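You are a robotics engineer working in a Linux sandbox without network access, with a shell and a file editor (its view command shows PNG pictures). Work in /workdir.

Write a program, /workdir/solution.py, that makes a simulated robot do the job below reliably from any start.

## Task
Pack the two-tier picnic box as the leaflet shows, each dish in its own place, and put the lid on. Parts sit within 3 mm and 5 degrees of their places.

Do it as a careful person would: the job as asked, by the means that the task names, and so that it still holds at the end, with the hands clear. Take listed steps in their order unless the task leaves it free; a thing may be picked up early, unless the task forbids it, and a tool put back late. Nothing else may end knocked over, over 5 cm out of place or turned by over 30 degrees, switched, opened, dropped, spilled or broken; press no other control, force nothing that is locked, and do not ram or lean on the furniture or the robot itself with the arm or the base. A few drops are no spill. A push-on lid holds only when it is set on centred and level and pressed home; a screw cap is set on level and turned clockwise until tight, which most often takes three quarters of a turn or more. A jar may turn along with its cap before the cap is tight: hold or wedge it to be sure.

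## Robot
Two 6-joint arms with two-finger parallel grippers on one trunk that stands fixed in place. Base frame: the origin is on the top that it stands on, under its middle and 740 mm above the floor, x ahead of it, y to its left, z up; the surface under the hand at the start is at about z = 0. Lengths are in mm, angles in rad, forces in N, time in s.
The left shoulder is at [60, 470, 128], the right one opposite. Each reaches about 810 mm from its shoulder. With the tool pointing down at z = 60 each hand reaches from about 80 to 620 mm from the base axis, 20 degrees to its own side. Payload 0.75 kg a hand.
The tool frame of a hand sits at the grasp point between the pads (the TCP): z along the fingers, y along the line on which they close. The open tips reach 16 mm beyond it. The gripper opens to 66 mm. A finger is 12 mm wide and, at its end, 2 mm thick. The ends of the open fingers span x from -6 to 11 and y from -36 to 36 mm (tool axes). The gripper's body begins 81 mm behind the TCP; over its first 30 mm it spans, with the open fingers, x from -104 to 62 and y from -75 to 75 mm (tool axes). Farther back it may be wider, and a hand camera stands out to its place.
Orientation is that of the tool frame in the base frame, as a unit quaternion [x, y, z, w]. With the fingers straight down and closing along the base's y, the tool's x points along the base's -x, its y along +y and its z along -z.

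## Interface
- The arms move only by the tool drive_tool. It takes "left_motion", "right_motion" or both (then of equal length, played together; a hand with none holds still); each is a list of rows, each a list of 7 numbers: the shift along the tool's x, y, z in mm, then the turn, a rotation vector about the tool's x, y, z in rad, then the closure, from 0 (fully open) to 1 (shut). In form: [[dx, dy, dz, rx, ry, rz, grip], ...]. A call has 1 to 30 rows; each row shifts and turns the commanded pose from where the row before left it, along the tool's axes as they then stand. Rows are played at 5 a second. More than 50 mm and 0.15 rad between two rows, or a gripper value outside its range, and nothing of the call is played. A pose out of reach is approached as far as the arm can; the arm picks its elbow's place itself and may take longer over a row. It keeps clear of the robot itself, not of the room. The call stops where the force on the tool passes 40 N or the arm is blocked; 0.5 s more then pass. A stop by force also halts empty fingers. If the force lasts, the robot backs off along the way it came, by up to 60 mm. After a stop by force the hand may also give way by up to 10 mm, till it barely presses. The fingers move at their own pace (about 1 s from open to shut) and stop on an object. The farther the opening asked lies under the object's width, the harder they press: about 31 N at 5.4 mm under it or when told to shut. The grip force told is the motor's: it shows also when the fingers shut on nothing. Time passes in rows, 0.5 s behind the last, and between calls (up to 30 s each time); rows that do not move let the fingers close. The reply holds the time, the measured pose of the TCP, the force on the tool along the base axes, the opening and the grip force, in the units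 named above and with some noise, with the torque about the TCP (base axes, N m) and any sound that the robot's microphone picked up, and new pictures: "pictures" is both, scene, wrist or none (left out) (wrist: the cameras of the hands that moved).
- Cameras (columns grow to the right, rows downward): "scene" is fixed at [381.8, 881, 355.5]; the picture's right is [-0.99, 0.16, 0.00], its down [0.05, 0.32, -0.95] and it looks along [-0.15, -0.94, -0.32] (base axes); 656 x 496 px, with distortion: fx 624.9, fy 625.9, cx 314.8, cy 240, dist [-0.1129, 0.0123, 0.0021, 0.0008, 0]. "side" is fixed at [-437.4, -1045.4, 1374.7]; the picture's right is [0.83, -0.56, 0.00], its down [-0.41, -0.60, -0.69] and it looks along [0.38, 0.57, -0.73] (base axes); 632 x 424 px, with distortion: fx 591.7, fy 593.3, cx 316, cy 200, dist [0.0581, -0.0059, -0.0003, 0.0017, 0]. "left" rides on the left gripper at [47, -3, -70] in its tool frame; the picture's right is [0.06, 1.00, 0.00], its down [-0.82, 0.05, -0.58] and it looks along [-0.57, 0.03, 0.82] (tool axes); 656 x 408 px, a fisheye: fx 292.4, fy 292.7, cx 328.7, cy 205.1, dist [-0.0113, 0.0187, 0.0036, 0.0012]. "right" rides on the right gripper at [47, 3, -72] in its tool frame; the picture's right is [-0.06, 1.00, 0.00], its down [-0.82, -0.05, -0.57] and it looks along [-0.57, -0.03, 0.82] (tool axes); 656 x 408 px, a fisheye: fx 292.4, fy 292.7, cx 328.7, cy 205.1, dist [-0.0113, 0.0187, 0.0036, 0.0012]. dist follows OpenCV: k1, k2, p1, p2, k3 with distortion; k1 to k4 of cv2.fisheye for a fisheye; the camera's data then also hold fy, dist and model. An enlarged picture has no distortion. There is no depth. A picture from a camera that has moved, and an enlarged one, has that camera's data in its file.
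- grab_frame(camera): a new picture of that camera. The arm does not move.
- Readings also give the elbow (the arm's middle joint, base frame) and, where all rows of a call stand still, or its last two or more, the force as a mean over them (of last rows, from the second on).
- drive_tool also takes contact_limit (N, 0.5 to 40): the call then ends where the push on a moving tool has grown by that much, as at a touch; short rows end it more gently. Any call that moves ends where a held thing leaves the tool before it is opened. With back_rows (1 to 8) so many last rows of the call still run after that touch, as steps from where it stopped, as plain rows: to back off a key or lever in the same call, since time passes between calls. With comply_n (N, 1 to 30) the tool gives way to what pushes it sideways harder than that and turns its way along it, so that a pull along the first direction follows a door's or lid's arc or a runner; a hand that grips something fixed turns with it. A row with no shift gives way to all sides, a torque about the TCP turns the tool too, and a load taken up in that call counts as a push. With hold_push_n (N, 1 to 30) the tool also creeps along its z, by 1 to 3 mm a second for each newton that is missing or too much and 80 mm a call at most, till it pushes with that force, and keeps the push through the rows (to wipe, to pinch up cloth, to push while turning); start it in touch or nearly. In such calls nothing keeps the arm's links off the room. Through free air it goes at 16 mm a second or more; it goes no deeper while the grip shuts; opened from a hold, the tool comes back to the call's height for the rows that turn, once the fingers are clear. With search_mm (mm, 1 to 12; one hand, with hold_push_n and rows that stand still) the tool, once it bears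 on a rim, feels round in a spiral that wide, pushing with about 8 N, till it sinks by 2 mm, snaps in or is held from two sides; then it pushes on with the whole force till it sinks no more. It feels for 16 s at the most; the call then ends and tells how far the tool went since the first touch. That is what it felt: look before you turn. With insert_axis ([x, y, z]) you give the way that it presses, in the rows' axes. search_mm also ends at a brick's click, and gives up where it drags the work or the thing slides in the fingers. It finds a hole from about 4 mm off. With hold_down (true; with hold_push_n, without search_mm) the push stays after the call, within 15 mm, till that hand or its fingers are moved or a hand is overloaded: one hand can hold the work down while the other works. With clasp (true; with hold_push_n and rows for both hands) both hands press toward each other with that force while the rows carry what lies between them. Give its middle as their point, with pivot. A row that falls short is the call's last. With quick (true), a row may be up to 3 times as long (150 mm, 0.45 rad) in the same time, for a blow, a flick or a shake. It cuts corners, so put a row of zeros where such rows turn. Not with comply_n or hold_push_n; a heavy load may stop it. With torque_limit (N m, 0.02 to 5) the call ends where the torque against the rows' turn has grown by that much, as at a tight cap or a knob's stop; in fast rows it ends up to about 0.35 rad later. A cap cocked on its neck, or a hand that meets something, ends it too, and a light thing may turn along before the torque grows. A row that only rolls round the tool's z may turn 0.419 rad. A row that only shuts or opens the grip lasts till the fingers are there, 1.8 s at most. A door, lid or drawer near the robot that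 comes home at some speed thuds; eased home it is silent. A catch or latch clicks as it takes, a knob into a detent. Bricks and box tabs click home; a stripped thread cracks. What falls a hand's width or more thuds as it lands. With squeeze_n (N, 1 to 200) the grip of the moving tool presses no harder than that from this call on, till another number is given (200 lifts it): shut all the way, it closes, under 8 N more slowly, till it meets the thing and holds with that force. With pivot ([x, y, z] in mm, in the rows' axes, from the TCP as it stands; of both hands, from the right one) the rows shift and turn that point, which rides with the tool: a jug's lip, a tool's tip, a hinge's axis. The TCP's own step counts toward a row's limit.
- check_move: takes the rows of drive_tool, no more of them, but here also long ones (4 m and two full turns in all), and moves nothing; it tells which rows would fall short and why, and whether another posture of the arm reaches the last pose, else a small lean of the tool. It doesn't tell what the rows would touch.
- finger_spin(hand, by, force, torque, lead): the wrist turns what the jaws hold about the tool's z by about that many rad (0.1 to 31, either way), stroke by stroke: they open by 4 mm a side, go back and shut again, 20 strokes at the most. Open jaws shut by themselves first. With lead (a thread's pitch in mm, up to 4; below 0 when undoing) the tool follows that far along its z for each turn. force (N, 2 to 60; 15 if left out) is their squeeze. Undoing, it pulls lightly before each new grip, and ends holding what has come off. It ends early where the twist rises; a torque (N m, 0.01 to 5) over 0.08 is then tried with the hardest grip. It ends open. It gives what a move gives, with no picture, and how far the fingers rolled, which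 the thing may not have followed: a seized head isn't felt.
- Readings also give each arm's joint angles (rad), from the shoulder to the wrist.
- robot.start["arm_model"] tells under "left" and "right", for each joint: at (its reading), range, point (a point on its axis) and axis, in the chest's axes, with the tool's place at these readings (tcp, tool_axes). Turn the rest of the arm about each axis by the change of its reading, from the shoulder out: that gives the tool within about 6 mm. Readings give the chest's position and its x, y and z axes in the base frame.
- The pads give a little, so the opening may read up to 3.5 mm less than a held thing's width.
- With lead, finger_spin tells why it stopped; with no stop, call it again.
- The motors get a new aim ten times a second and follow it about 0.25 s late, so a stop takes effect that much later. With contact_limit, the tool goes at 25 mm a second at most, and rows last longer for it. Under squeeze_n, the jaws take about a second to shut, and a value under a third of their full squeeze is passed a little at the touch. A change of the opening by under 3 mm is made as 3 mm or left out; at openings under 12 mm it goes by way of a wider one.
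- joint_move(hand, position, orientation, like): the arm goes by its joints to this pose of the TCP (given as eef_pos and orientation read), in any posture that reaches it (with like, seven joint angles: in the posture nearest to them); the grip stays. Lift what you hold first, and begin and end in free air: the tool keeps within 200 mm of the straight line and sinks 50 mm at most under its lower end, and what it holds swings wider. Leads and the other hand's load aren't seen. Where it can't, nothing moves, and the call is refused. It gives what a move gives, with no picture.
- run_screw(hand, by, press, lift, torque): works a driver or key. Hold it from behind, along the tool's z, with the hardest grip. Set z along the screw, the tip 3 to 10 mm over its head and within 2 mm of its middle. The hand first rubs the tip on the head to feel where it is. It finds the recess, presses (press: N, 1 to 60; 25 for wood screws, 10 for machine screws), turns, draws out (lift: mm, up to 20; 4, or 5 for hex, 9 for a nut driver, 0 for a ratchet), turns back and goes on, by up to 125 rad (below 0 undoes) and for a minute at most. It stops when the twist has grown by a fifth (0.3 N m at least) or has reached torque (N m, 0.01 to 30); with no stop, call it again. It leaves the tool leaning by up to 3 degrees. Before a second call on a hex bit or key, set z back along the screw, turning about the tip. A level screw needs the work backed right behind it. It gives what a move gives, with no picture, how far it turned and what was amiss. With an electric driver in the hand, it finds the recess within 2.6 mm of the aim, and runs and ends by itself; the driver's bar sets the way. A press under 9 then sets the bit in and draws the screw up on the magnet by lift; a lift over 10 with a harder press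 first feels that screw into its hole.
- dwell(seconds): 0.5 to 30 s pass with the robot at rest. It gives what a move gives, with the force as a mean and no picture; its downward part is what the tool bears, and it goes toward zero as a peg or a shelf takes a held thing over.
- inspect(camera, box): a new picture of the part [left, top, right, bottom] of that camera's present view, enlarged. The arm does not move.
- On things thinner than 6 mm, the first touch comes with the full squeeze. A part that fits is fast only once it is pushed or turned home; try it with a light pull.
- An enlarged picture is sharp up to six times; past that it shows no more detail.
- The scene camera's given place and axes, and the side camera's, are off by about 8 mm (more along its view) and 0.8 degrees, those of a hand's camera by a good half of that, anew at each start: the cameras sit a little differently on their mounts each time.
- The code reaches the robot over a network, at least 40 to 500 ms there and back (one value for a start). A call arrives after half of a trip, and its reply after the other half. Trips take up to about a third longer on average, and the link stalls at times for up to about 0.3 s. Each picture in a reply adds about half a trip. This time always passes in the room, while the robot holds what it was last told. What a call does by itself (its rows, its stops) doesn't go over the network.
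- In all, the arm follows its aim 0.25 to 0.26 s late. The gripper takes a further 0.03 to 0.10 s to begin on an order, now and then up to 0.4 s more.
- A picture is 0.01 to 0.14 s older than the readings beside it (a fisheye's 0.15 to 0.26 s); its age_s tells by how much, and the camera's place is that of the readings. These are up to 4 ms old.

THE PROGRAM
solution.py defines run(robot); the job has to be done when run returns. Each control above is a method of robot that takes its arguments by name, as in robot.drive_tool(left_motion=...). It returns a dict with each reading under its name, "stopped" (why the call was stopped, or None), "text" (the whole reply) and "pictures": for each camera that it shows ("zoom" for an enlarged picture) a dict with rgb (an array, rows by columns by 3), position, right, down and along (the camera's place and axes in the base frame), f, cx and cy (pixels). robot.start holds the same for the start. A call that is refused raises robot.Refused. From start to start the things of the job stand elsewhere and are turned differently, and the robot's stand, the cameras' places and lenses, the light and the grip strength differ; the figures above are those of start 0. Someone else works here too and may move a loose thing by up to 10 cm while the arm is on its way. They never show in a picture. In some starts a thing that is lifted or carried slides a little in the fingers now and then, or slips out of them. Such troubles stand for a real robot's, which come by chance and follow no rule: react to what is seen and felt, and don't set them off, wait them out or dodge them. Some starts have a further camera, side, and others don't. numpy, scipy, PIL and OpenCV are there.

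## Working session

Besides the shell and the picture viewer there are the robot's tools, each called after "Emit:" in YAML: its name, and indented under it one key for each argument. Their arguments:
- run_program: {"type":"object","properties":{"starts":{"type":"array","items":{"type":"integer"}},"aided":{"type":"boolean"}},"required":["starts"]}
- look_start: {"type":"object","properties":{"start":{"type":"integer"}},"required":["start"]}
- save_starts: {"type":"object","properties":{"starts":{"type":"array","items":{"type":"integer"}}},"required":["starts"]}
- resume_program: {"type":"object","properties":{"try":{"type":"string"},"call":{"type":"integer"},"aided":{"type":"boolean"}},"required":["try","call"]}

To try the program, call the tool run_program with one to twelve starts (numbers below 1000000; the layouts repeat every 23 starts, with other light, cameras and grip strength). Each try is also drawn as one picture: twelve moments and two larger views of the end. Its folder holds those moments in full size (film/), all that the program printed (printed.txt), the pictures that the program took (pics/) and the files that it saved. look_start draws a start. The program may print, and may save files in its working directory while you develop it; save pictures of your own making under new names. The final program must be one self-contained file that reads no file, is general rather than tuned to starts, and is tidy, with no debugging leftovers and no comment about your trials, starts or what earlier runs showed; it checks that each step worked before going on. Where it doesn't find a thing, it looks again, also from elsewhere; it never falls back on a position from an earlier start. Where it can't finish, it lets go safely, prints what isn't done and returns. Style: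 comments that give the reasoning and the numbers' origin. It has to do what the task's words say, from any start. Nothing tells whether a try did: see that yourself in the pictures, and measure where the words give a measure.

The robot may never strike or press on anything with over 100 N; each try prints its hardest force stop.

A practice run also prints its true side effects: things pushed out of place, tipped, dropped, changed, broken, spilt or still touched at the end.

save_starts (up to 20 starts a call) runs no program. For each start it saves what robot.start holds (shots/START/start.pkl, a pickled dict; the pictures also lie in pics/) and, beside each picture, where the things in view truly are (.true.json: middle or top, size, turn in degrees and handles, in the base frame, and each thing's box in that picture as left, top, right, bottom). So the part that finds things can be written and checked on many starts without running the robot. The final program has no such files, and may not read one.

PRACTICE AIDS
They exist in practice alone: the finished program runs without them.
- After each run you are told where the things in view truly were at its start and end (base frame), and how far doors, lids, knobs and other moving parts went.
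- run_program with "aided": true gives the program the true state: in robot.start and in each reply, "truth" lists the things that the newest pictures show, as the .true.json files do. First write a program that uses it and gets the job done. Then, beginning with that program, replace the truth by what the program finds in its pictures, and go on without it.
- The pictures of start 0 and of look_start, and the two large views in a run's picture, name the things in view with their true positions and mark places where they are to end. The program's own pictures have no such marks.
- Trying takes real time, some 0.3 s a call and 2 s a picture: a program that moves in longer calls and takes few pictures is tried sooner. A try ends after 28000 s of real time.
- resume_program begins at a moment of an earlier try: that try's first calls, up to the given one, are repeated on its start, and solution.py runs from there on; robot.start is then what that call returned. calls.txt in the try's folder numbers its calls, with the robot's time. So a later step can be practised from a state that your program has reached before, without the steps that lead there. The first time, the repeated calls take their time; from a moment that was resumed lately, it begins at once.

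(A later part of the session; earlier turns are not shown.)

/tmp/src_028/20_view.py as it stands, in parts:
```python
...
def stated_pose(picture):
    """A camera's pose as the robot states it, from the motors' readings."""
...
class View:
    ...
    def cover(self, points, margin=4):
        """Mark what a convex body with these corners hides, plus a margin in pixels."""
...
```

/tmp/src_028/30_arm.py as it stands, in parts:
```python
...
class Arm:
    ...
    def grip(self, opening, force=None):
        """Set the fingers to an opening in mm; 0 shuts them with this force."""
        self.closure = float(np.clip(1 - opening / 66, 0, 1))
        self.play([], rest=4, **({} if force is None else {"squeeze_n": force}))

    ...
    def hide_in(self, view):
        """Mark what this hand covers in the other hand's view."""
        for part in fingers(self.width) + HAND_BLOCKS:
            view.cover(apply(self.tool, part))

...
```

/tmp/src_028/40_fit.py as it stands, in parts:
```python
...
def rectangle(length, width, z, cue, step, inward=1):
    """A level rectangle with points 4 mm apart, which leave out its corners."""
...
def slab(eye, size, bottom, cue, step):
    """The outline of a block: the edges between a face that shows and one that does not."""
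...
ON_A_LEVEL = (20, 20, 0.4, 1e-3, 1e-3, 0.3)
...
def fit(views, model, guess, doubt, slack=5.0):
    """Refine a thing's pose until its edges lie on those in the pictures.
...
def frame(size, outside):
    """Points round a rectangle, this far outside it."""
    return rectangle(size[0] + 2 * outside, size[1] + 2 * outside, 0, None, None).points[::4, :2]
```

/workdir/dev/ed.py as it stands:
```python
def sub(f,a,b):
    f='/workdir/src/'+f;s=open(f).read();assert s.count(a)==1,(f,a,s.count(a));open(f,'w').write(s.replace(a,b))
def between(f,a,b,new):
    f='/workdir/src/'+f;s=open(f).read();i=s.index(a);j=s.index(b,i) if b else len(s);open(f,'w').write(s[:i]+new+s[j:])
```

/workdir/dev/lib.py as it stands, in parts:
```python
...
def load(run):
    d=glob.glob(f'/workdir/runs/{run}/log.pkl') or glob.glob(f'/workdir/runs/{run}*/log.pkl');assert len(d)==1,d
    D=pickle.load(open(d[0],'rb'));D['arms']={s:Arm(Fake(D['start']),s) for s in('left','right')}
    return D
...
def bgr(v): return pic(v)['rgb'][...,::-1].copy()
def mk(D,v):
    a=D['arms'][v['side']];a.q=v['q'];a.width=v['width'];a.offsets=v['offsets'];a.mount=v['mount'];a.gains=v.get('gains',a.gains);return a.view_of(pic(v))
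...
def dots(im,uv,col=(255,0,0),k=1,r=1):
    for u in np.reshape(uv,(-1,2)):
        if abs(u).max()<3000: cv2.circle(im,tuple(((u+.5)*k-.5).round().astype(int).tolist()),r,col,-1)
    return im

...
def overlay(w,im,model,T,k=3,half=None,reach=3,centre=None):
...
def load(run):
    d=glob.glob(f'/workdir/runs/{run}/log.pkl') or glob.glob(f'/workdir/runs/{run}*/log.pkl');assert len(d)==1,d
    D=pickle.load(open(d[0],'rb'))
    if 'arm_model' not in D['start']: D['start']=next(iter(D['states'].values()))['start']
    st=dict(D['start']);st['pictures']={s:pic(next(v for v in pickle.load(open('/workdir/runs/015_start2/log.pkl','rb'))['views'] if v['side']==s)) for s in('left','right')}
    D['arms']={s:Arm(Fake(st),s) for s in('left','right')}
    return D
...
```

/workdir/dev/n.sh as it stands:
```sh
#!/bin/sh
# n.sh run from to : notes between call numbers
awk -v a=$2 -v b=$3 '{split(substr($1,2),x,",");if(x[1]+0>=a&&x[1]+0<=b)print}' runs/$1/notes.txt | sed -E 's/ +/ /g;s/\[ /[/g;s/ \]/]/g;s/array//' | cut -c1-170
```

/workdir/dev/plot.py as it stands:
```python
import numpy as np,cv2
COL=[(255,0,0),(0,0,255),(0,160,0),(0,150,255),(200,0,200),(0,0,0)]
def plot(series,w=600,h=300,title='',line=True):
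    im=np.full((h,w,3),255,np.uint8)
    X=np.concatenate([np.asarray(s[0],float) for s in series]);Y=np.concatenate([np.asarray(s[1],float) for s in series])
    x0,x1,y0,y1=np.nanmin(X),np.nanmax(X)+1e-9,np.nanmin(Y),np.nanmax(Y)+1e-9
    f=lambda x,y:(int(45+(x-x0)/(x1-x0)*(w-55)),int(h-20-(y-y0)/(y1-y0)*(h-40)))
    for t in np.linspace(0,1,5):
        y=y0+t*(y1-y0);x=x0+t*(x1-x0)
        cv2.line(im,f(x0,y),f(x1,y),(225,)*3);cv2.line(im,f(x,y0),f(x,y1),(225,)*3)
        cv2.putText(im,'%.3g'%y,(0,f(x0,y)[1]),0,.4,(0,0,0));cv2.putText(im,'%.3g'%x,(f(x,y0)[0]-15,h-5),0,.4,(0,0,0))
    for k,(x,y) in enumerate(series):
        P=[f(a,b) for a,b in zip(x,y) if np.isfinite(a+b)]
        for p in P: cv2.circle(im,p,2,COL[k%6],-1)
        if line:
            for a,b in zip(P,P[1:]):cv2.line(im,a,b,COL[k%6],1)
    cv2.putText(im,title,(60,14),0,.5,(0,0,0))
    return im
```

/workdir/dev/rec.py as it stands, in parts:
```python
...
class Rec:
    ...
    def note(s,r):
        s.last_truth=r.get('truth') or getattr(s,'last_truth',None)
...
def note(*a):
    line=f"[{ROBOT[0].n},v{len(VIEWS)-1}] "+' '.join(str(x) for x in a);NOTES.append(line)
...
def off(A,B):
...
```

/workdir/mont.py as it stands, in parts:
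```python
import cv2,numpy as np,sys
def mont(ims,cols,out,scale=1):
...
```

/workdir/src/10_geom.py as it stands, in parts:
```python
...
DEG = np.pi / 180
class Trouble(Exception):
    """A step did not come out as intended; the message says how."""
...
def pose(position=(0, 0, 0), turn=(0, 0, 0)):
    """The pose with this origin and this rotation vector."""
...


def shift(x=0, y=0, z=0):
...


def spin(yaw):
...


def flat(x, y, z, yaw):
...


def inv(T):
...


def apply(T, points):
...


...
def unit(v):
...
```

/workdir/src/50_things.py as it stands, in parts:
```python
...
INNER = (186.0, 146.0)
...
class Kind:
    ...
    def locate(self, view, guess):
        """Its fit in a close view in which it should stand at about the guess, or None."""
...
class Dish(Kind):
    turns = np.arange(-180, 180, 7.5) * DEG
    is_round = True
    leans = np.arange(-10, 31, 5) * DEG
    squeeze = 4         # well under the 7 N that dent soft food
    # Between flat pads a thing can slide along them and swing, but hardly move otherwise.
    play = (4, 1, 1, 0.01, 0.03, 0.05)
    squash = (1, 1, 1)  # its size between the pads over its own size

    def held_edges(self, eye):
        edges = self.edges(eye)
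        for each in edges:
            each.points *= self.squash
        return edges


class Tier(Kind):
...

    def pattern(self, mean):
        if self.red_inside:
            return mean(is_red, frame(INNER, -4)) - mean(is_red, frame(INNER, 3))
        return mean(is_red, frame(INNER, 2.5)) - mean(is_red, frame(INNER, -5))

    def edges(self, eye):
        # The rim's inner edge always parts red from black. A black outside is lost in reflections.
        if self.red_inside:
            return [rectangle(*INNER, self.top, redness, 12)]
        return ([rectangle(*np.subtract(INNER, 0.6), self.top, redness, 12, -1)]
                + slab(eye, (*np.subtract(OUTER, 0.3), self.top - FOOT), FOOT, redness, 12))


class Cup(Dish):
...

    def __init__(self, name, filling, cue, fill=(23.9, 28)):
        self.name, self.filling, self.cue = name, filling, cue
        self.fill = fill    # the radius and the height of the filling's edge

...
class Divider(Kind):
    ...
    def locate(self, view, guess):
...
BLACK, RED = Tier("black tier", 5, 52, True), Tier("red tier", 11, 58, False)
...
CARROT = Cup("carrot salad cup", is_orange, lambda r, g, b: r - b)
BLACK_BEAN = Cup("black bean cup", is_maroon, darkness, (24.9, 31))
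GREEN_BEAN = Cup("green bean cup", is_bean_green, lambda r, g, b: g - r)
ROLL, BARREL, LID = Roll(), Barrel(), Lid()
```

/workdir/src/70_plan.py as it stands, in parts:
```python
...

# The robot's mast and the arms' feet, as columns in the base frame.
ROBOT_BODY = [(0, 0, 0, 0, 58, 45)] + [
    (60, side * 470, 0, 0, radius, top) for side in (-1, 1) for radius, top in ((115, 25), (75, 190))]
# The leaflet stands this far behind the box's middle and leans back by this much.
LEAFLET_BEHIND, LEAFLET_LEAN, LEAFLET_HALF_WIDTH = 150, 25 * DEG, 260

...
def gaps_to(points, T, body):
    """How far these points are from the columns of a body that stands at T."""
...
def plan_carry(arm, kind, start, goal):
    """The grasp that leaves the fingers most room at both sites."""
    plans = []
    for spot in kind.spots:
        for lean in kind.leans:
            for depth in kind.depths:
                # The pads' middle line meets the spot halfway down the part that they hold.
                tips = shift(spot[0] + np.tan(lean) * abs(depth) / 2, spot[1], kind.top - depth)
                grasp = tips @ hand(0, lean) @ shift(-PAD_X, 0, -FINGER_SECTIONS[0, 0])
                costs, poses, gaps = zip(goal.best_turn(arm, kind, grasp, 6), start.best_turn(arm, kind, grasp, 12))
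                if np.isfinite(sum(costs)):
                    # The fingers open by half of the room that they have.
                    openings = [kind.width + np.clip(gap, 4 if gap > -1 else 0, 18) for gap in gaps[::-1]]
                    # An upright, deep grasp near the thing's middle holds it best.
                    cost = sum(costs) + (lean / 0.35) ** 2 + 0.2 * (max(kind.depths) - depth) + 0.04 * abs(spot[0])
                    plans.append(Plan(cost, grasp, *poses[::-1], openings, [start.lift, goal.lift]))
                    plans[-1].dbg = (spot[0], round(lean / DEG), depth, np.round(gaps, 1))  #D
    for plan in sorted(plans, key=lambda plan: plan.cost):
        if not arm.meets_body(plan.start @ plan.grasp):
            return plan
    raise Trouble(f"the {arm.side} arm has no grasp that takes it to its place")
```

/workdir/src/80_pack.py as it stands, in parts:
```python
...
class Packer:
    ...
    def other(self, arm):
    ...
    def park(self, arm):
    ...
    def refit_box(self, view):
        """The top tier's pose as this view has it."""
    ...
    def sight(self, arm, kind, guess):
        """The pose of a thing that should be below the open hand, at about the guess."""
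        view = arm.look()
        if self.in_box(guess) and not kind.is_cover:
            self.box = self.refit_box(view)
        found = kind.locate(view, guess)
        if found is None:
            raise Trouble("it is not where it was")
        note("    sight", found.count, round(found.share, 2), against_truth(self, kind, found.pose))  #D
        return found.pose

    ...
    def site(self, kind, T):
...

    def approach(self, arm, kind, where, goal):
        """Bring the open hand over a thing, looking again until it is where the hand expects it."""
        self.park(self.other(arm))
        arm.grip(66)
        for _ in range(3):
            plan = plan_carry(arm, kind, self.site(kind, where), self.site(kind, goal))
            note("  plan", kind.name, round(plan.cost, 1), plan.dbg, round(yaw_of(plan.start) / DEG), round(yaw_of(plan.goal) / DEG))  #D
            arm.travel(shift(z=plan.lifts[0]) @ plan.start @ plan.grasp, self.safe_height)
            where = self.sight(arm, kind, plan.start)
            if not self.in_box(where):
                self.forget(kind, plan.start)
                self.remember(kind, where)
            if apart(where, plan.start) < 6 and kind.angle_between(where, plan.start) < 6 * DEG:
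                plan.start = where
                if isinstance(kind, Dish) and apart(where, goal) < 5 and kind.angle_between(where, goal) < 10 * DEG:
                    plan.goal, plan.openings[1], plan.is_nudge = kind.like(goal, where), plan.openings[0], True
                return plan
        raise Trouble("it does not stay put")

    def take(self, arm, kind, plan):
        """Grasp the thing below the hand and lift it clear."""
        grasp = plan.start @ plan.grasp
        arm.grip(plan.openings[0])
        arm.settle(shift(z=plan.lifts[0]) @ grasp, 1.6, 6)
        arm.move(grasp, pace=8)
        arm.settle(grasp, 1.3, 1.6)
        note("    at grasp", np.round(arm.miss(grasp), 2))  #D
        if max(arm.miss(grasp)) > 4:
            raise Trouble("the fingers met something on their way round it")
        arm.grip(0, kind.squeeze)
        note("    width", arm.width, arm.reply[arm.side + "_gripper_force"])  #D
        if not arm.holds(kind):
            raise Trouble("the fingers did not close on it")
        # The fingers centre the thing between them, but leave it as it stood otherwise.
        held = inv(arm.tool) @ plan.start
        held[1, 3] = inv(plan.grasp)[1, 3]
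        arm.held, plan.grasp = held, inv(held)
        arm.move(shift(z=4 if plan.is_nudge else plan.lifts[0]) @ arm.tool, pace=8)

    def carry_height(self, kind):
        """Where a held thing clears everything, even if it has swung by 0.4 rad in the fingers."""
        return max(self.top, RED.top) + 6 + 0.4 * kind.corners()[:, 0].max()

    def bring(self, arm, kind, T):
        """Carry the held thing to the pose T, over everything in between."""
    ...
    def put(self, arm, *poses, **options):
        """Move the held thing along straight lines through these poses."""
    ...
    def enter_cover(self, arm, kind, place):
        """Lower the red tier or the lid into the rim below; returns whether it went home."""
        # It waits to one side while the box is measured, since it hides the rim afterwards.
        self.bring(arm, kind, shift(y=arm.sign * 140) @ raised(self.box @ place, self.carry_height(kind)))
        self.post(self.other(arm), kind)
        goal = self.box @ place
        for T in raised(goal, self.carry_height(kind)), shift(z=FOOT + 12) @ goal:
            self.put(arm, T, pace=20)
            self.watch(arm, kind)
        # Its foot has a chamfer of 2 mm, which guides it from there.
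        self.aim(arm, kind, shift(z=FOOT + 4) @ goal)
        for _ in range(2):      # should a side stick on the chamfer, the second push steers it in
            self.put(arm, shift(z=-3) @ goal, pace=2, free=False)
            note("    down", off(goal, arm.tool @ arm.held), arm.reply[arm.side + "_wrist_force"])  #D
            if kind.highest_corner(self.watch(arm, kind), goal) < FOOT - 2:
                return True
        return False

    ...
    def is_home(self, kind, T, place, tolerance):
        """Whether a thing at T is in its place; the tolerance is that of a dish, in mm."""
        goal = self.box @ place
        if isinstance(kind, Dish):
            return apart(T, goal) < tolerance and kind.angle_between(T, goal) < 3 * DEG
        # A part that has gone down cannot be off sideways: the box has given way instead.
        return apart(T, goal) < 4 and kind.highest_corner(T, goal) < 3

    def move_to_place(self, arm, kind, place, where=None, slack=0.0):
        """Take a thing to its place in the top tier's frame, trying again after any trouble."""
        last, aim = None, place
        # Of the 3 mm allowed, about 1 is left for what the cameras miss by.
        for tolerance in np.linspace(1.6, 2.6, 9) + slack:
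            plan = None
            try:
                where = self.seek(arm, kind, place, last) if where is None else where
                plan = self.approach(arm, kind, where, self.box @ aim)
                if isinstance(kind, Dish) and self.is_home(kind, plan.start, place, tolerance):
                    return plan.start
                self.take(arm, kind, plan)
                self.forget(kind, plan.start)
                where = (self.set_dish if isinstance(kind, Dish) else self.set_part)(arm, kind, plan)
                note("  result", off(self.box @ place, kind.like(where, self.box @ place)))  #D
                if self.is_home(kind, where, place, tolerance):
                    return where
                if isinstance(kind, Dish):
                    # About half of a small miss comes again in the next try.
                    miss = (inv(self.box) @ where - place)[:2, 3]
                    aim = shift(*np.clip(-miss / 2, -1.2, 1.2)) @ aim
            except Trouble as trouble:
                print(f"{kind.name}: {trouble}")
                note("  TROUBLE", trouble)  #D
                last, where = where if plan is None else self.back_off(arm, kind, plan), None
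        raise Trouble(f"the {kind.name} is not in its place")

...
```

```bash
cd /workdir && cat > /tmp/t.py <<'EOF'
exec(open('dev/lib.py').read())
D=load('030_start17');V=D['views']
for i in range(1,8): print(i,V[i]['side'],V[i]['call'],V[i]['tool'][:3,3].round())
import json
for f in sorted(glob.glob('shots/*/start.pkl'),key=lambda f:int(f.split('/')[1])):
    s=f.split('/')[1];T={}
    for g in glob.glob(f'shots/{s}/pics/*.true.json'):
        J=json.load(open(g));J=J if isinstance(J,list) else J.get('things',J)
        for t in J: T[t['name']]=t
    out=[]
    for n,k,side in(('black lid',LID,1),('red tier',RED,-1),('carrot salad cup',CARROT,-1),('green bean cup',GREEN_BEAN,-1)):
        if n in T:
            t=T[n];body=[(0,0,98,78,0,99)] if k.is_cover else k.body
            out.append(round(float(gaps_to(np.array([[60,side*470,1.]]),flat(*t['centre'][:2],0,t['yaw']*DEG),body)[0])))
    print(s,out,end='; ')
EOF
python3 /tmp/t.py; ls runs/030_start17/film | head -20; python3 - <<'EOF'
import cv2
a=cv2.imread('/workdir/start0/pics/000_side.png');print(a.shape)
import glob
f=sorted(glob.glob('/workdir/runs/030_start17/film/*'));print([ (x.split('/')[-1],cv2.imread(x).shape) for x in f[:3]])
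EOF
```

```text
1 right 473 [ 227. -398.  282.]
2 left 477 [164. 269.  79.]
3 left 483 [165. 270.  78.]
4 left 485 [163. 269. 129.]
5 left 487 [184. 239. 132.]
6 left 489 [164. 267. 129.]
7 left 501 [166. 271.  80.]
0 [132, 266, 137, 159]; 1 [127, 267, 189, 182]; 2 [112, 284, 124, 195]; 3 [128, 275, 221, 187]; 4 [118, 268, 241, 147]; 5 [113, 258, 162, 175]; 6 [122, 286, 120, 235]; 7 [123, 247, 132, 227]; 8 [150, 247, 142, 163]; 9 [145, 289, 116, 201]; 10 [137, 234, 145, 232]; 11 [154, 239, 229, 155]; 12 [137, 259, 149, 125]; 13 [115, 234, 115, 227]; 14 [119, 255, 166, 139]; 15 [130, 246, 177, 202]; 16 [138, 227, 215, 160]; 17 [104, 250, 160, 178]; 18 [144, 252, 182, 191]; 19 [137, 238, 110, 174]; 20 [105, 251, 183, 202]; 21 [153, 239, 125, 185]; 22 [163, 243, 241, 150]; 00_0s.png
01_45s.png
02_92s.png
03_150s.png
04_213s.png
05_298s.png
06_417s.png
07_571s.png
08_744s.png
09_916s.png
10_1071s.png
11_1236s.png
(424, 632, 3)
[('00_0s.png', (400, 640, 3)), ('01_45s.png', (400, 640, 3)), ('02_92s.png', (400, 640, 3))]
```

```bash
cd /workdir && python3 - <<'EOF'
import cv2,sys
sys.path.insert(0,'.')
from mont import mont
a=cv2.imread('start0/pics/000_side.png')
ims=[cv2.resize(a,None,fx=1,fy=1)]+[cv2.imread(f'runs/030_start17/film/{n}.png') for n in('09_916s','10_1071s')]
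ims=[cv2.resize(i,(640,410)) for i in ims]
mont(ims,2,'v/b.png',1.1)
EOF
```

```text
(no output)
```

View /workdir/v/b.png

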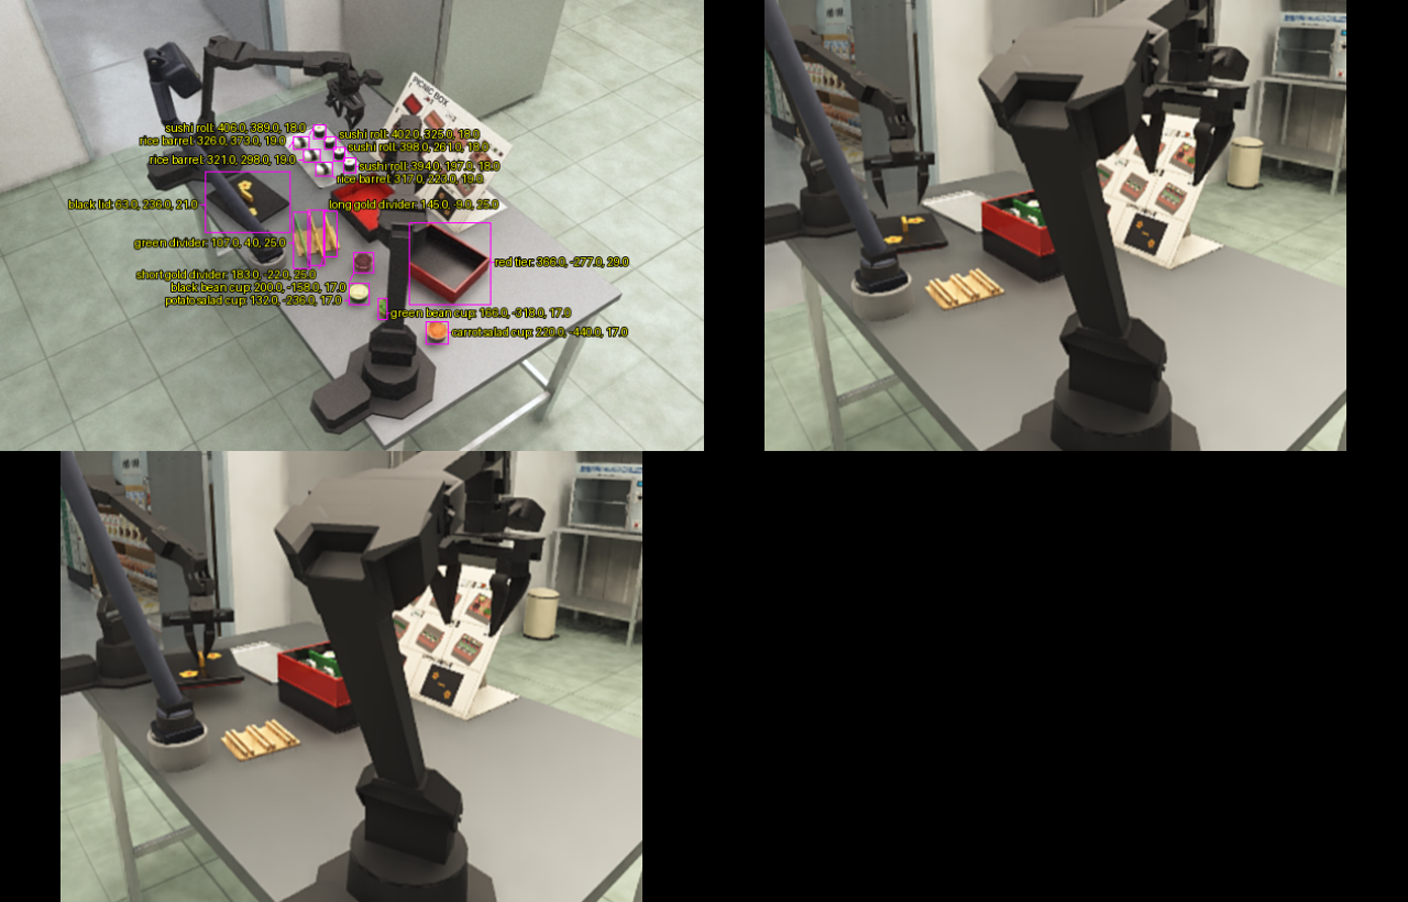

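```bash
cd /workdir && ls shots/17/pics/ && cat > /tmp/t.py <<'EOF'
exec(open('dev/lib.py').read())
S=pickle.load(open('shots/17/start.pkl','rb'));ims=[]
def proj(p,X):
    T=stated_pose(p);c=apply(inv(T),X);K=np.array([[p['f'],0,p['cx']],[0,p.get('fy',p['f']),p['cy']],[0,0,1]])
    return cv2.projectPoints(c.reshape(-1,1,3),np.zeros(3),np.zeros(3),K,np.array(p['dist'],float))[0].reshape(-1,2)
a=np.linspace(0,2*np.pi,48)
for cam,side,half in(('scene',1,(170,130)),('side',-1,(68,52)),('side',1,(68,52))):
    if cam not in S['pictures']: S=pickle.load(open('shots/0/start.pkl','rb'))
    p=S['pictures'][cam];im=p['rgb'][...,::-1].copy();im=(255*(im/255)**0.55).astype(np.uint8);k=int(340/half[0])
    im=cv2.resize(im,None,fx=k,fy=k,interpolation=cv2.INTER_CUBIC)
    for z,col in((0,(0,255,0)),(50,(0,255,255))):
        dots(im,proj(p,np.c_[60+110*np.cos(a),side*470+110*np.sin(a),z+0*a]),col,k)
    c=proj(p,np.array([[70.,side*450,50]]))[0]*k
    ims.append(cv2.getRectSubPix(im,(680,520),tuple(map(float,c))))
mont(ims,2,'v/b.png',1)
EOF
python3 /tmp/t.py && echo ok
```

```text
000_left.json
000_left.png
000_left.true.json
000_right.json
000_right.png
000_right.true.json
000_scene.json
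000_scene.png
000_scene.true.json
000_side.json
000_side.png
000_side.true.json
ok
```

View /workdir/v/b.png

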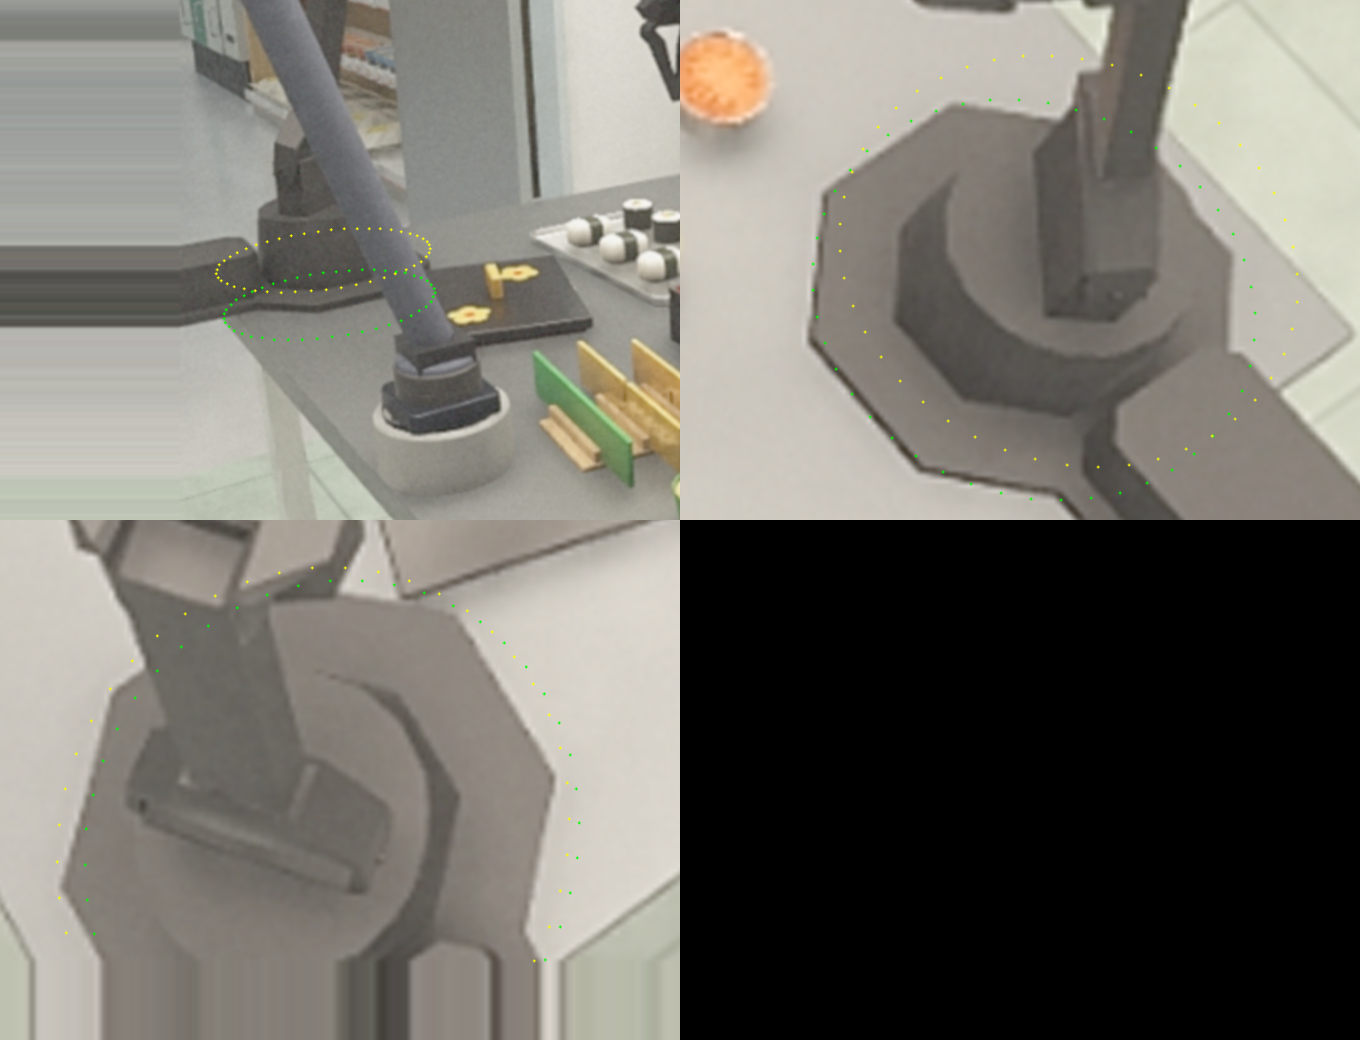

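```bash
cd /workdir && dev/n.sh 029_start18 236 292 | grep -v check | cut -c1-150; dev/n.sh 029_start19 187 205 | grep -v check| cut -c1-150;  dev/n.sh 029_start15 199 222 | grep -v check| cut -c1-150; dev/n.sh 029_start18 589 610 | grep -v check| cut -c1-150; grep -h seen runs/029_start18/notes.txt | head -16 | cut -c1-90
```

```text
[236,v52] box 81 1.0 [0.1 0.2 0.2 0. -0.1 0.]
[236,v52] sight 48 1.0 err[0.6 0.1 0.2 0.]
[236,v52] result [-0.6 1. -0. -0.2 0. 0.6]
[236,v52] STATE green bean cup 0 236
[238,v53] box from above 121 1.0 [1. -0.2 -0.1 -0.2 0. -0.1]
[240,v53] plan potato salad cup 5.5 (0, 15, 10, ([6.5, 6.5])) 22 22
[242,v54] box 66 1.0 [-2. -1. -0.3 -0. 0. -0.1]
[242,v54] sight 48 1.0 err[-1.5 0.2 0.4 0.]
[244,v54] plan carrot salad cup 6.1 (0, -10, 10, ([6.6, 5.8])) 150 7
[246,v55] box 85 1.0 [2.2 1.3 0.1 -0. -0. 0.]
[246,v55] sight 48 1.0 err[1. -1.8 0.4 0.]
[248,v55] plan red tier 0.6 (0, 0, 34, ([18., 115.])) 102 89
[250,v56] TROUBLE it is not where it was
[252,v57] box from above 120 1.0 [-0.7 -0.5 -0.1 0. -0. -0.]
[256,v58] plan red tier 0.6 (0, 0, 34, ([18. , 114.3])) 102 89
[258,v59] TROUBLE it is not where it was
[260,v60] box from above 118 1.0 [0.1 0.2 -0. -0. 0. -0.]
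[264,v61] plan red tier 0.6 (0, 0, 34, ([18. , 114.3])) 102 89
[266,v62] sight 122 0.88 err[3.2 0. -0.3 -0.1]
[269,v62] at grasp [0.6 0.9]
[270,v62] width 4.6 32.4
[274,v63] box 156 0.95 [-1.3 1.9 -0.5 0. 0. 0.7]
[276,v64] watch 276 0.93 vs guess [0.8 -0.8 -2.1 1.5 0.2 0.8] in box [1.3 2.3 98.5 0.8 -2.6 -179.5] err[1.1 0.4 -1. 1.] tilt 2
[278,v65] watch 287 0.99 vs guess [-0.4 0.3 -0.4 0.2 -0. -0.] in box [1.2 -0.8 60.8 0.8 -1.2 -179.8] err[1. -0.6 -0.8 0.7] tilt 1
[282,v65] down [0.8 0.9 2.5 -0.3 -0.2 0.4] [-0.4, 0.4, 12.9]
[283,v66] watch 290 1.0 vs guess [0.5 -0.9 0.9 -0.7 -0.5 -0.] in box [-1.3 -0.1 49.4 -1.2 1.6 -179.7] err[2.7 0.9 -0.1 0.9] tilt 2
[284,v66] down [1.2 -0.4 2.6 -0.4 -0.6 0.1] [-3.9, -9.9, -0.4]
[285,v67] watch 289 1.0 vs guess [-0.3 0.4 -0.3 0.2 -0.1 0.1] in box [-1. 0. 48.3 -1.2 0.3 -179.8] err[1.8 0.6 -0.3 0.7] tilt 1
[289,v68] seen 356 1.0 [-0.5 -0.1 0. 0.1 0.3 -0.2] err[1.9 0.1 -0.5 0.3]
[289,v68] result [0.5 0.1 0. -0.1 -0.3 -0.2]
[289,v68] STATE red tier 0 289
[292,v68] plan green divider 1.1 (-24, 0, 15, ([53., 48.])) 100 90
[187,v46] box 84 1.0 [0.1 0.2 -0.1 -0. 0. -0.]
[187,v46] sight 48 1.0 err[-0.5 -0. 0.2 0.]
[187,v46] result [-0.1 0.3 0.3 -0.1 -0.1 0.2]
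[187,v46] STATE green bean cup 0 187
[189,v47] box from above 121 0.99 [0.2 -0.6 0. -0.1 -0.1 -0.1]
[191,v47] plan red tier 0.2 (0, 0, 34, ([18., 72.])) 82 90
[193,v48] TROUBLE it is not where it was
[195,v49] box from above 119 1.0 [-0.1 -0.1 0. -0. 0. -0.]
[199,v50] plan red tier 0.2 (0, 0, 34, ([18. , 72.8])) 83 90
[201,v51] sight 132 0.9 err[0.9 1.9 -1.1 -0.4]
[204,v51] at grasp [1.3 0.8]
[205,v51] width 4.5 31.4
[199,v48] box 87 1.0 [-0. -0.1 -0. 0. -0. 0.]
[199,v48] sight 47 0.98 err[-0.1 -0.3 0.8 0.]
[199,v48] result [-0.2 0.8 0.2 -0.2 -0. 0.7]
[199,v48] STATE green bean cup 0 199
[201,v49] box from above 120 0.96 [0.5 -0.5 -0. -0.2 -0. -0.1]
[203,v49] plan potato salad cup 6.3 (0, 15, 10, ([5.6, 5.6])) 29 29
[205,v50] box 75 0.99 [-0.6 0.9 0.3 -0. -0. 0.1]
[205,v50] sight 48 1.0 err[0.6 -0.1 0.9 0.]
[207,v50] plan black bean cup 5.3 (0, 15, 10, ([6.7, 6.9])) 7 14
[209,v51] box 123 0.99 [0.1 -0.3 -0.6 0.1 0.1 0.]
[209,v51] sight 45 0.94 err[0.2 -0.1 0.7 0.]
[211,v51] plan red tier 0.3 (0, 0, 34, ([18. , 74.8])) 85 89
[213,v52] sight 146 0.97 err[0.1 1.1 -1.3 -0.2]
[218,v52] at grasp [1.2 0.3]
[219,v52] width 4.7 26.2
[589,v109] box 280 0.98 [0.1 0.1 0.2 -0. -0. 0.]
[589,v109] sight 47 0.98 err[-0.1 0. -0.3 0.]
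[589,v109] result [0.8 -0.6 0.1 -0.2 0.3 0.8]
[589,v109] STATE sushi roll 0 589
[591,v110] box from above 247 1.0 [-0.2 0.3 0.7 -0.2 0.2 0.]
[594,v110] plan rice barrel 8.9 (0, 0, 14, ([3.4, 3.4])) -1 -1
[596,v111] box 264 0.97 [0.4 1.3 0.2 0.5 0.3 -0.]
[596,v111] sight 43 0.8 err[0.8 0.1 0.8 -0.5]
[598,v111] plan sushi roll 8.5 (0, 0, 8, ([3.1, 4.])) 90 89
[600,v112] box 278 0.99 [0.9 -1.4 -0.4 -0.6 -0.3 -0.]
[600,v112] sight 48 1.0 err[0.1 -0.9 1.6 0.]
[603,v112] plan lid 0.3 (0, 5, -5, ([25.7, 98.2])) -89 -91
[605,v113] sight 153 0.99 err[-0.2 2. -0.4 0.]
[609,v113] at grasp [1.3 1.3]
[610,v113] width 9.5 32.1
[45,v20]   seen rice barrel err[0.2 0.7 0.5 0.2]
[45,v20]   seen rice barrel err[0.8 1.3 0.5 0.4]
[45,v20]   seen rice barrel err[0.5 0.7 0.5 0.2]
[45,v20]   seen sushi roll err[-0.8 -0.2 -0.   0. ]
[45,v20]   seen sushi roll err[-0.2  0.7 -0.1  0. ]
[45,v20]   seen sushi roll err[ 0.6  1.8 -0.   0. ]
[45,v20]   seen sushi roll err[-0.4  1.8 -0.1  0. ]
[45,v20]   seen lid err[ 0.8  1.5 -0.4  0.3]
[45,v20]   seen long gold divider err[ 0.1 -1.4 -0.1  0. ]
[45,v20]   seen short gold divider err[ 1.1 -1.7  0.1  0.2]
[45,v20]   seen green divider err[-0.2 -2.1  0.1  0.1]
[45,v20]   seen black bean cup err[ 0.8 -2.1 -0.1  0. ]
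[45,v20]   seen green bean cup err[ 4.8 -2.7 -0.   0. ]
[45,v20]   seen red tier err[ 5.4 -2.7 -0.2  0. ]
[45,v20]   seen potato salad cup err[ 4.4 -1.9 -0.   0. ]
[45,v20]   seen carrot salad cup err[ 3.8 -2.2  0.   0. ]
```

```bash
cd /workdir && cat > dev/t57.py <<'EOF'
exec(open('dev/t53.py').read().split("if __name__")[0])
ims=[]
for r,i in(('029_start18',56),('029_start18',59),('029_start19',48),('029_start15',52)):
    D=load(r);v=D['views'][i];w=mk(D,v);t=[t for t in v['truth'] if t['name']=='red tier'][0]
    g=flat(*t['centre'][:2],0,t['yaw']*DEG);f=fit([w],RED.edges,g,ON_A_LEVEL);print(r,f.count,f.share,off(g,f.pose))
    ims.append(overlay(w,bgr(v),RED.edges,f.pose,1))
mont(ims,2,'v/b.png',1)
EOF
python3 dev/t57.py
```

```text
029_start18 97 0.6830985915492958 [-0.5 -7.  -0.1  0.1  0.  -0.8]
029_start18 89 0.6544117647058824 [-0.5 -7.1 -0.   0.1 -0.  -0.8]
029_start19 107 0.7328767123287672 [-3.1 -0.3 -0.5  0.   0.  -0.6]
029_start15 146 0.9605263157894737 [-0.2  3.1 -1.   0.1  0.  -0.8]
```

View /workdir/v/b.png

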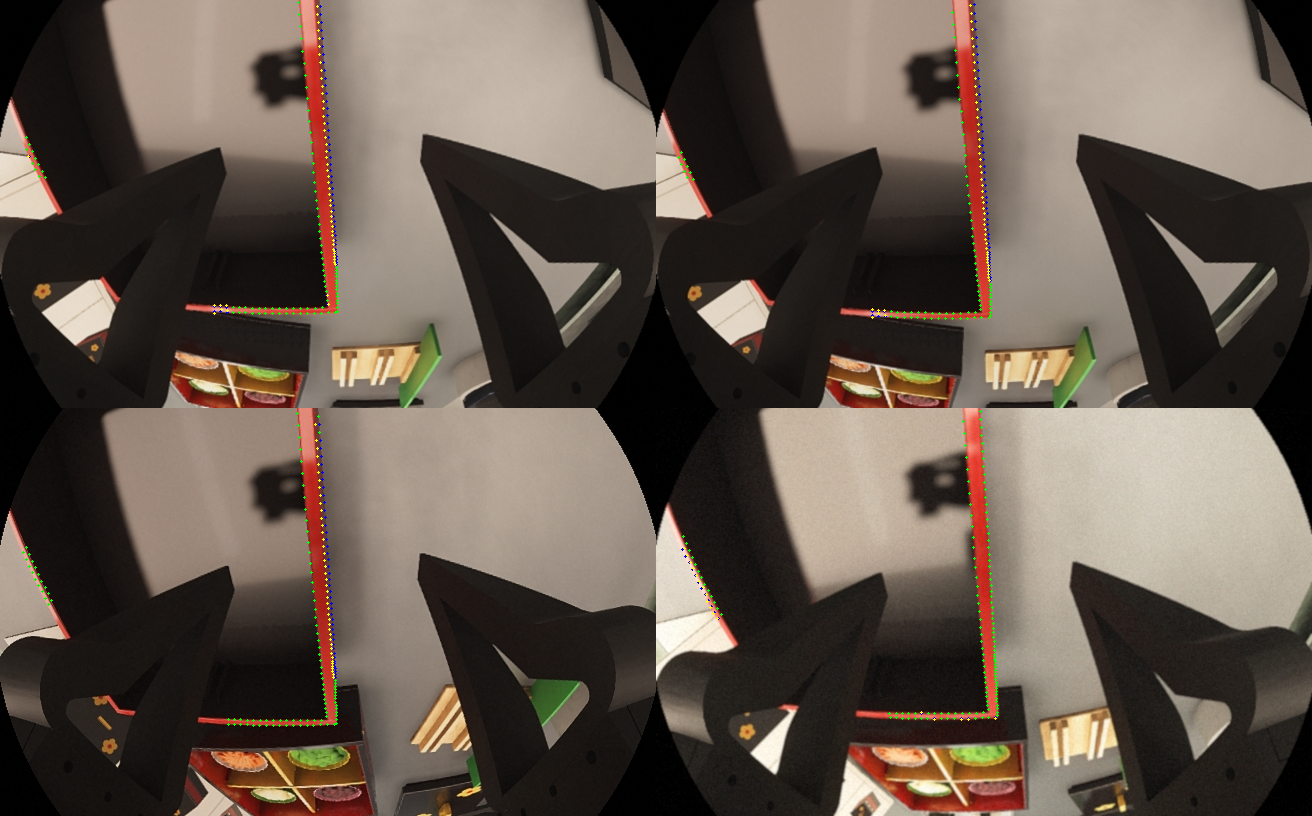

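```bash
cd /workdir && cat > /tmp/e.py <<'EOF'
exec(open('/workdir/dev/ed.py').read())
# cups, dishes
sub('50_things.py','fill=(23.9, 28)','fill=(24.3, 26)')
sub('50_things.py','(24.9, 31)','(25.2, 29.6)')
sub('50_things.py','''    # Between flat pads a thing can slide along them and swing, but hardly move otherwise.
    play = (4, 1, 1, 0.01, 0.03, 0.05)
''','''    # One picture cannot tell a squeezed dish's height from its place along the pads.
    # Its weight draws it down, so that is the way in which it is taken to slide.
    play = (1e-3, 1, 4, 0.01, 0.03, 0.003)
''')
sub('50_things.py','''        return ([rectangle(*np.subtract(INNER, 0.6), self.top, redness, 12, -1)]
                + slab(eye, (*np''','''        # At a grazing angle a lacquered wall mirrors the table, so the eye counts as nearer to the middle.
        return ([rectangle(*np.subtract(INNER, 0.6), self.top, redness, 12, -1)]
                + slab(eye * (0.88, 0.88, 1), (*np''')
sub('50_things.py','''    def pattern(self, mean):
        if self.red_inside:''','''    def hide_in(self, view, T):
        """Mark what those of its walls cover that the camera sees from outside."""
        eye = apply(inv(T), view.pose[:3, 3])
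        for x, y, half_x, half_y, _, top in self.body:
            if eye[0] * x + eye[1] * y > x * x + y * y:
                view.cover(apply(T, list(product((x - half_x, x + half_x), (y - half_y, y + half_y), (0, top)))), 2)

    def pattern(self, mean):
        if self.red_inside:''')
sub('80_pack.py','''            self.box = self.refit_box(view)
        found = kind.locate(view, guess)''','''            self.box = self.refit_box(view)
            self.tier.hide_in(view, self.box)
        found = kind.locate(view, guess)''')
# foot plate
sub('70_plan.py','''# The robot's mast and the arms' feet, as columns in the base frame.
ROBOT_BODY = [(0, 0, 0, 0, 58, 45)] + [
    (60, side * 470, 0, 0, radius, top) for side in (-1, 1) for radius, top in ((115, 25), (75, 190))]
''','''# The robot's mast and the arms' feet, as columns in the base frame.
FOOT_PLATE = 115    # the radius of the plate on which an arm stands, a finger's breadth over the table
ROBOT_BODY = [(0, 0, 0, 0, 58, 45)] + [
    (60, side * 470, 0, 0, radius, top) for side in (-1, 1) for radius, top in ((FOOT_PLATE, 32), (75, 190))]
''')
sub('80_pack.py','''        arm.held, plan.grasp = held, inv(held)
''','''        arm.held, plan.grasp = held, inv(held)
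        # The lid may lie with a corner under the arm's plate; it is drawn out before it rises.
        foot = arm.points[0] * (1, 1, 0)
        under = FOOT_PLATE + 5 - gaps_to(foot, plan.start, kind.body)
        if kind is LID and under > 0:
            plan.start = shift(*(1.3 * under * unit(plan.start[:3, 3] - foot))) @ plan.start
            self.put(arm, shift(z=1) @ plan.start, pace=4, free=False)
''')
# cover wiggle
between('80_pack.py','        for _ in range(2):      # should a side','            note("    down", off(goal','''        for radius in (0, 1.5, 1.5):    # should a side stick on the chamfer, a small circle rubs it in
            circling = [spin(angle)[:3, 0] * radius for angle in np.arange(5) * 90 * DEG if radius]
            self.put(arm, *(shift(x, y, -3) @ goal for x, y, _ in circling + [(0, 0, 0)]), pace=2, free=False)
''')
# either arm
between('80_pack.py','    def approach(self','            note("  plan"','''    def choose(self, arm, kind, where, goal):
        """An arm and its plan for carrying a thing; the other arm steps in where this one cannot."""
        for each in arm, self.other(arm):
            with suppress(Trouble):
                return each, plan_carry(each, kind, self.site(kind, where), self.site(kind, goal))
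        raise Trouble("neither arm has a grasp that takes it to its place")

    def approach(self, arm, kind, where, goal):
        """Bring an open hand over a thing, looking again until it is where the hand expects it."""
        for _ in range(3):
            arm, plan = self.choose(arm, kind, where, goal)
            self.park(self.other(arm))
            if arm.closure:
                arm.grip(66)
''')
sub('80_pack.py','''                return plan
        raise Trouble("it does not stay put")''','''                return arm, plan
        raise Trouble("it does not stay put")''')
sub('80_pack.py','''        last, aim = None, place
''','''        last = None
''')
sub('80_pack.py','plan = self.approach(arm, kind, where, self.box @ aim)','arm, plan = self.approach(arm, kind, where, self.box @ place)')
between('80_pack.py','                if isinstance(kind, Dish):\n                    # About half','            except Trouble as trouble:\n                print(f"{kind','')
sub('80_pack.py','note("  plan", kind.name,','note("  plan", kind.name, arm.side[0].upper(),')
EOF
python3 /tmp/e.py && ./build.sh dev/rec.py dev/e15.py && cat > dev/t58.py <<'EOF'
exec(open('dev/t53.py').read().split("if __name__")[0])
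import re
for r in sorted(glob.glob('runs/029*')):
    D=load(r[5:]);N=open(r+'/notes.txt').read().split('\n');out=[]
    for i,l in enumerate(N):
        if 'plan red tier' in l:
            k=int(re.match(r'\[\d+,v(\d+)',N[i+1])[1]);v=D['views'][k];w=mk(D,v);t=[t for t in v['truth'] if t['name']=='red tier'][0]
            g=flat(*t['centre'][:2],0,t['yaw']*DEG);f=RED.locate(w,g);out.append(f and (f.count,round(f.share,2),off(g,f.pose)[[0,1,2,5]]))
    print(r,out)
EOF
python3 dev/t58.py; sed -n '/def choose/,/def carry_height/p' src/80_pack.py
```

```text
1764 solution.py
runs/029_start15 [(122, np.float64(0.94), array([ 0.2,  2.9, -0.8, -0.7]))]
runs/029_start16 [(126, np.float64(0.98), array([-2.1, -7.5,  0. ,  0.7]))]
runs/029_start17 [(121, np.float64(0.99), array([ 1.1, -3.6,  0. , -0.2]))]
runs/029_start18 [(116, np.float64(0.97), array([-0.4, -7.2,  0.1, -0.7])), (112, np.float64(0.97), array([-0.3, -7.3,  0.1, -0.7])), (117, np.float64(0.98), array([-0.7, -7.1,  0.3, -0.7]))]
runs/029_start19 [(125, np.float64(1.0), array([-3. , -0.4, -0.4, -0.5])), (122, np.float64(0.97), array([-2.1, -0.5, -0.7, -0.5]))]
runs/029_start20 [(113, np.float64(0.96), array([-7.4,  4.5, -0.5,  0.8]))]
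runs/029_start22 [(118, np.float64(0.92), array([ 3.7, -1. , -0.5, -0. ]))]
runs/029_start23 [(121, np.float64(0.98), array([ 0.5, -9.1,  0. , -1.5]))]
    def choose(self, arm, kind, where, goal):
        """An arm and its plan for carrying a thing; the other arm steps in where this one cannot."""
        for each in arm, self.other(arm):
            with suppress(Trouble):
                return each, plan_carry(each, kind, self.site(kind, where), self.site(kind, goal))
        raise Trouble("neither arm has a grasp that takes it to its place")

    def approach(self, arm, kind, where, goal):
        """Bring an open hand over a thing, looking again until it is where the hand expects it."""
        for _ in range(3):
            arm, plan = self.choose(arm, kind, where, goal)
            self.park(self.other(arm))
            if arm.closure:
                arm.grip(66)
            note("  plan", kind.name, arm.side[0].upper(), round(plan.cost, 1), plan.dbg, round(yaw_of(plan.start) / DEG), round(yaw_of(plan.goal) / DEG))  #D
            arm.travel(shift(z=plan.lifts[0]) @ plan.start @ plan.grasp, self.safe_height)
            where = self.sight(arm, kind, plan.start)
            if not self.in_box(where):
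                self.forget(kind, plan.start)
                self.remember(kind, where)
            if apart(where, plan.start) < 6 and kind.angle_between(where, plan.start) < 6 * DEG:
                plan.start = where
                if isinstance(kind, Dish) and apart(where, goal) < 5 and kind.angle_between(where, goal) < 10 * DEG:
                    plan.goal, plan.openings[1], plan.is_nudge = kind.like(goal, where), plan.openings[0], True
                return arm, plan
        raise Trouble("it does not stay put")

    def take(self, arm, kind, plan):
        """Grasp the thing below the hand and lift it clear."""
        grasp = plan.start @ plan.grasp
        arm.grip(plan.openings[0])
        arm.settle(shift(z=plan.lifts[0]) @ grasp, 1.6, 6)
        arm.move(grasp, pace=8)
        arm.settle(grasp, 1.3, 1.6)
        note("    at grasp", np.round(arm.miss(grasp), 2))  #D
        if max(arm.miss(grasp)) > 4:
            raise Trouble("the fingers met something on their way round it")
        arm.grip(0, kind.squeeze)
        note("    width", arm.width, arm.reply[arm.side + "_gripper_force"])  #D
        if not arm.holds(kind):
            raise Trouble("the fingers did not close on it")
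        # The fingers centre the thing between them, but leave it as it stood otherwise.
        held = inv(arm.tool) @ plan.start
        held[1, 3] = inv(plan.grasp)[1, 3]
        arm.held, plan.grasp = held, inv(held)
        # The lid may lie with a corner under the arm's plate; it is drawn out before it rises.
        foot = arm.points[0] * (1, 1, 0)
        under = FOOT_PLATE + 5 - gaps_to(foot, plan.start, kind.body)
        if kind is LID and under > 0:
            plan.start = shift(*(1.3 * under * unit(plan.start[:3, 3] - foot))) @ plan.start
            self.put(arm, shift(z=1) @ plan.start, pace=4, free=False)
        arm.move(shift(z=4 if plan.is_nudge else plan.lifts[0]) @ arm.tool, pace=8)

    def carry_height(self, kind):
```

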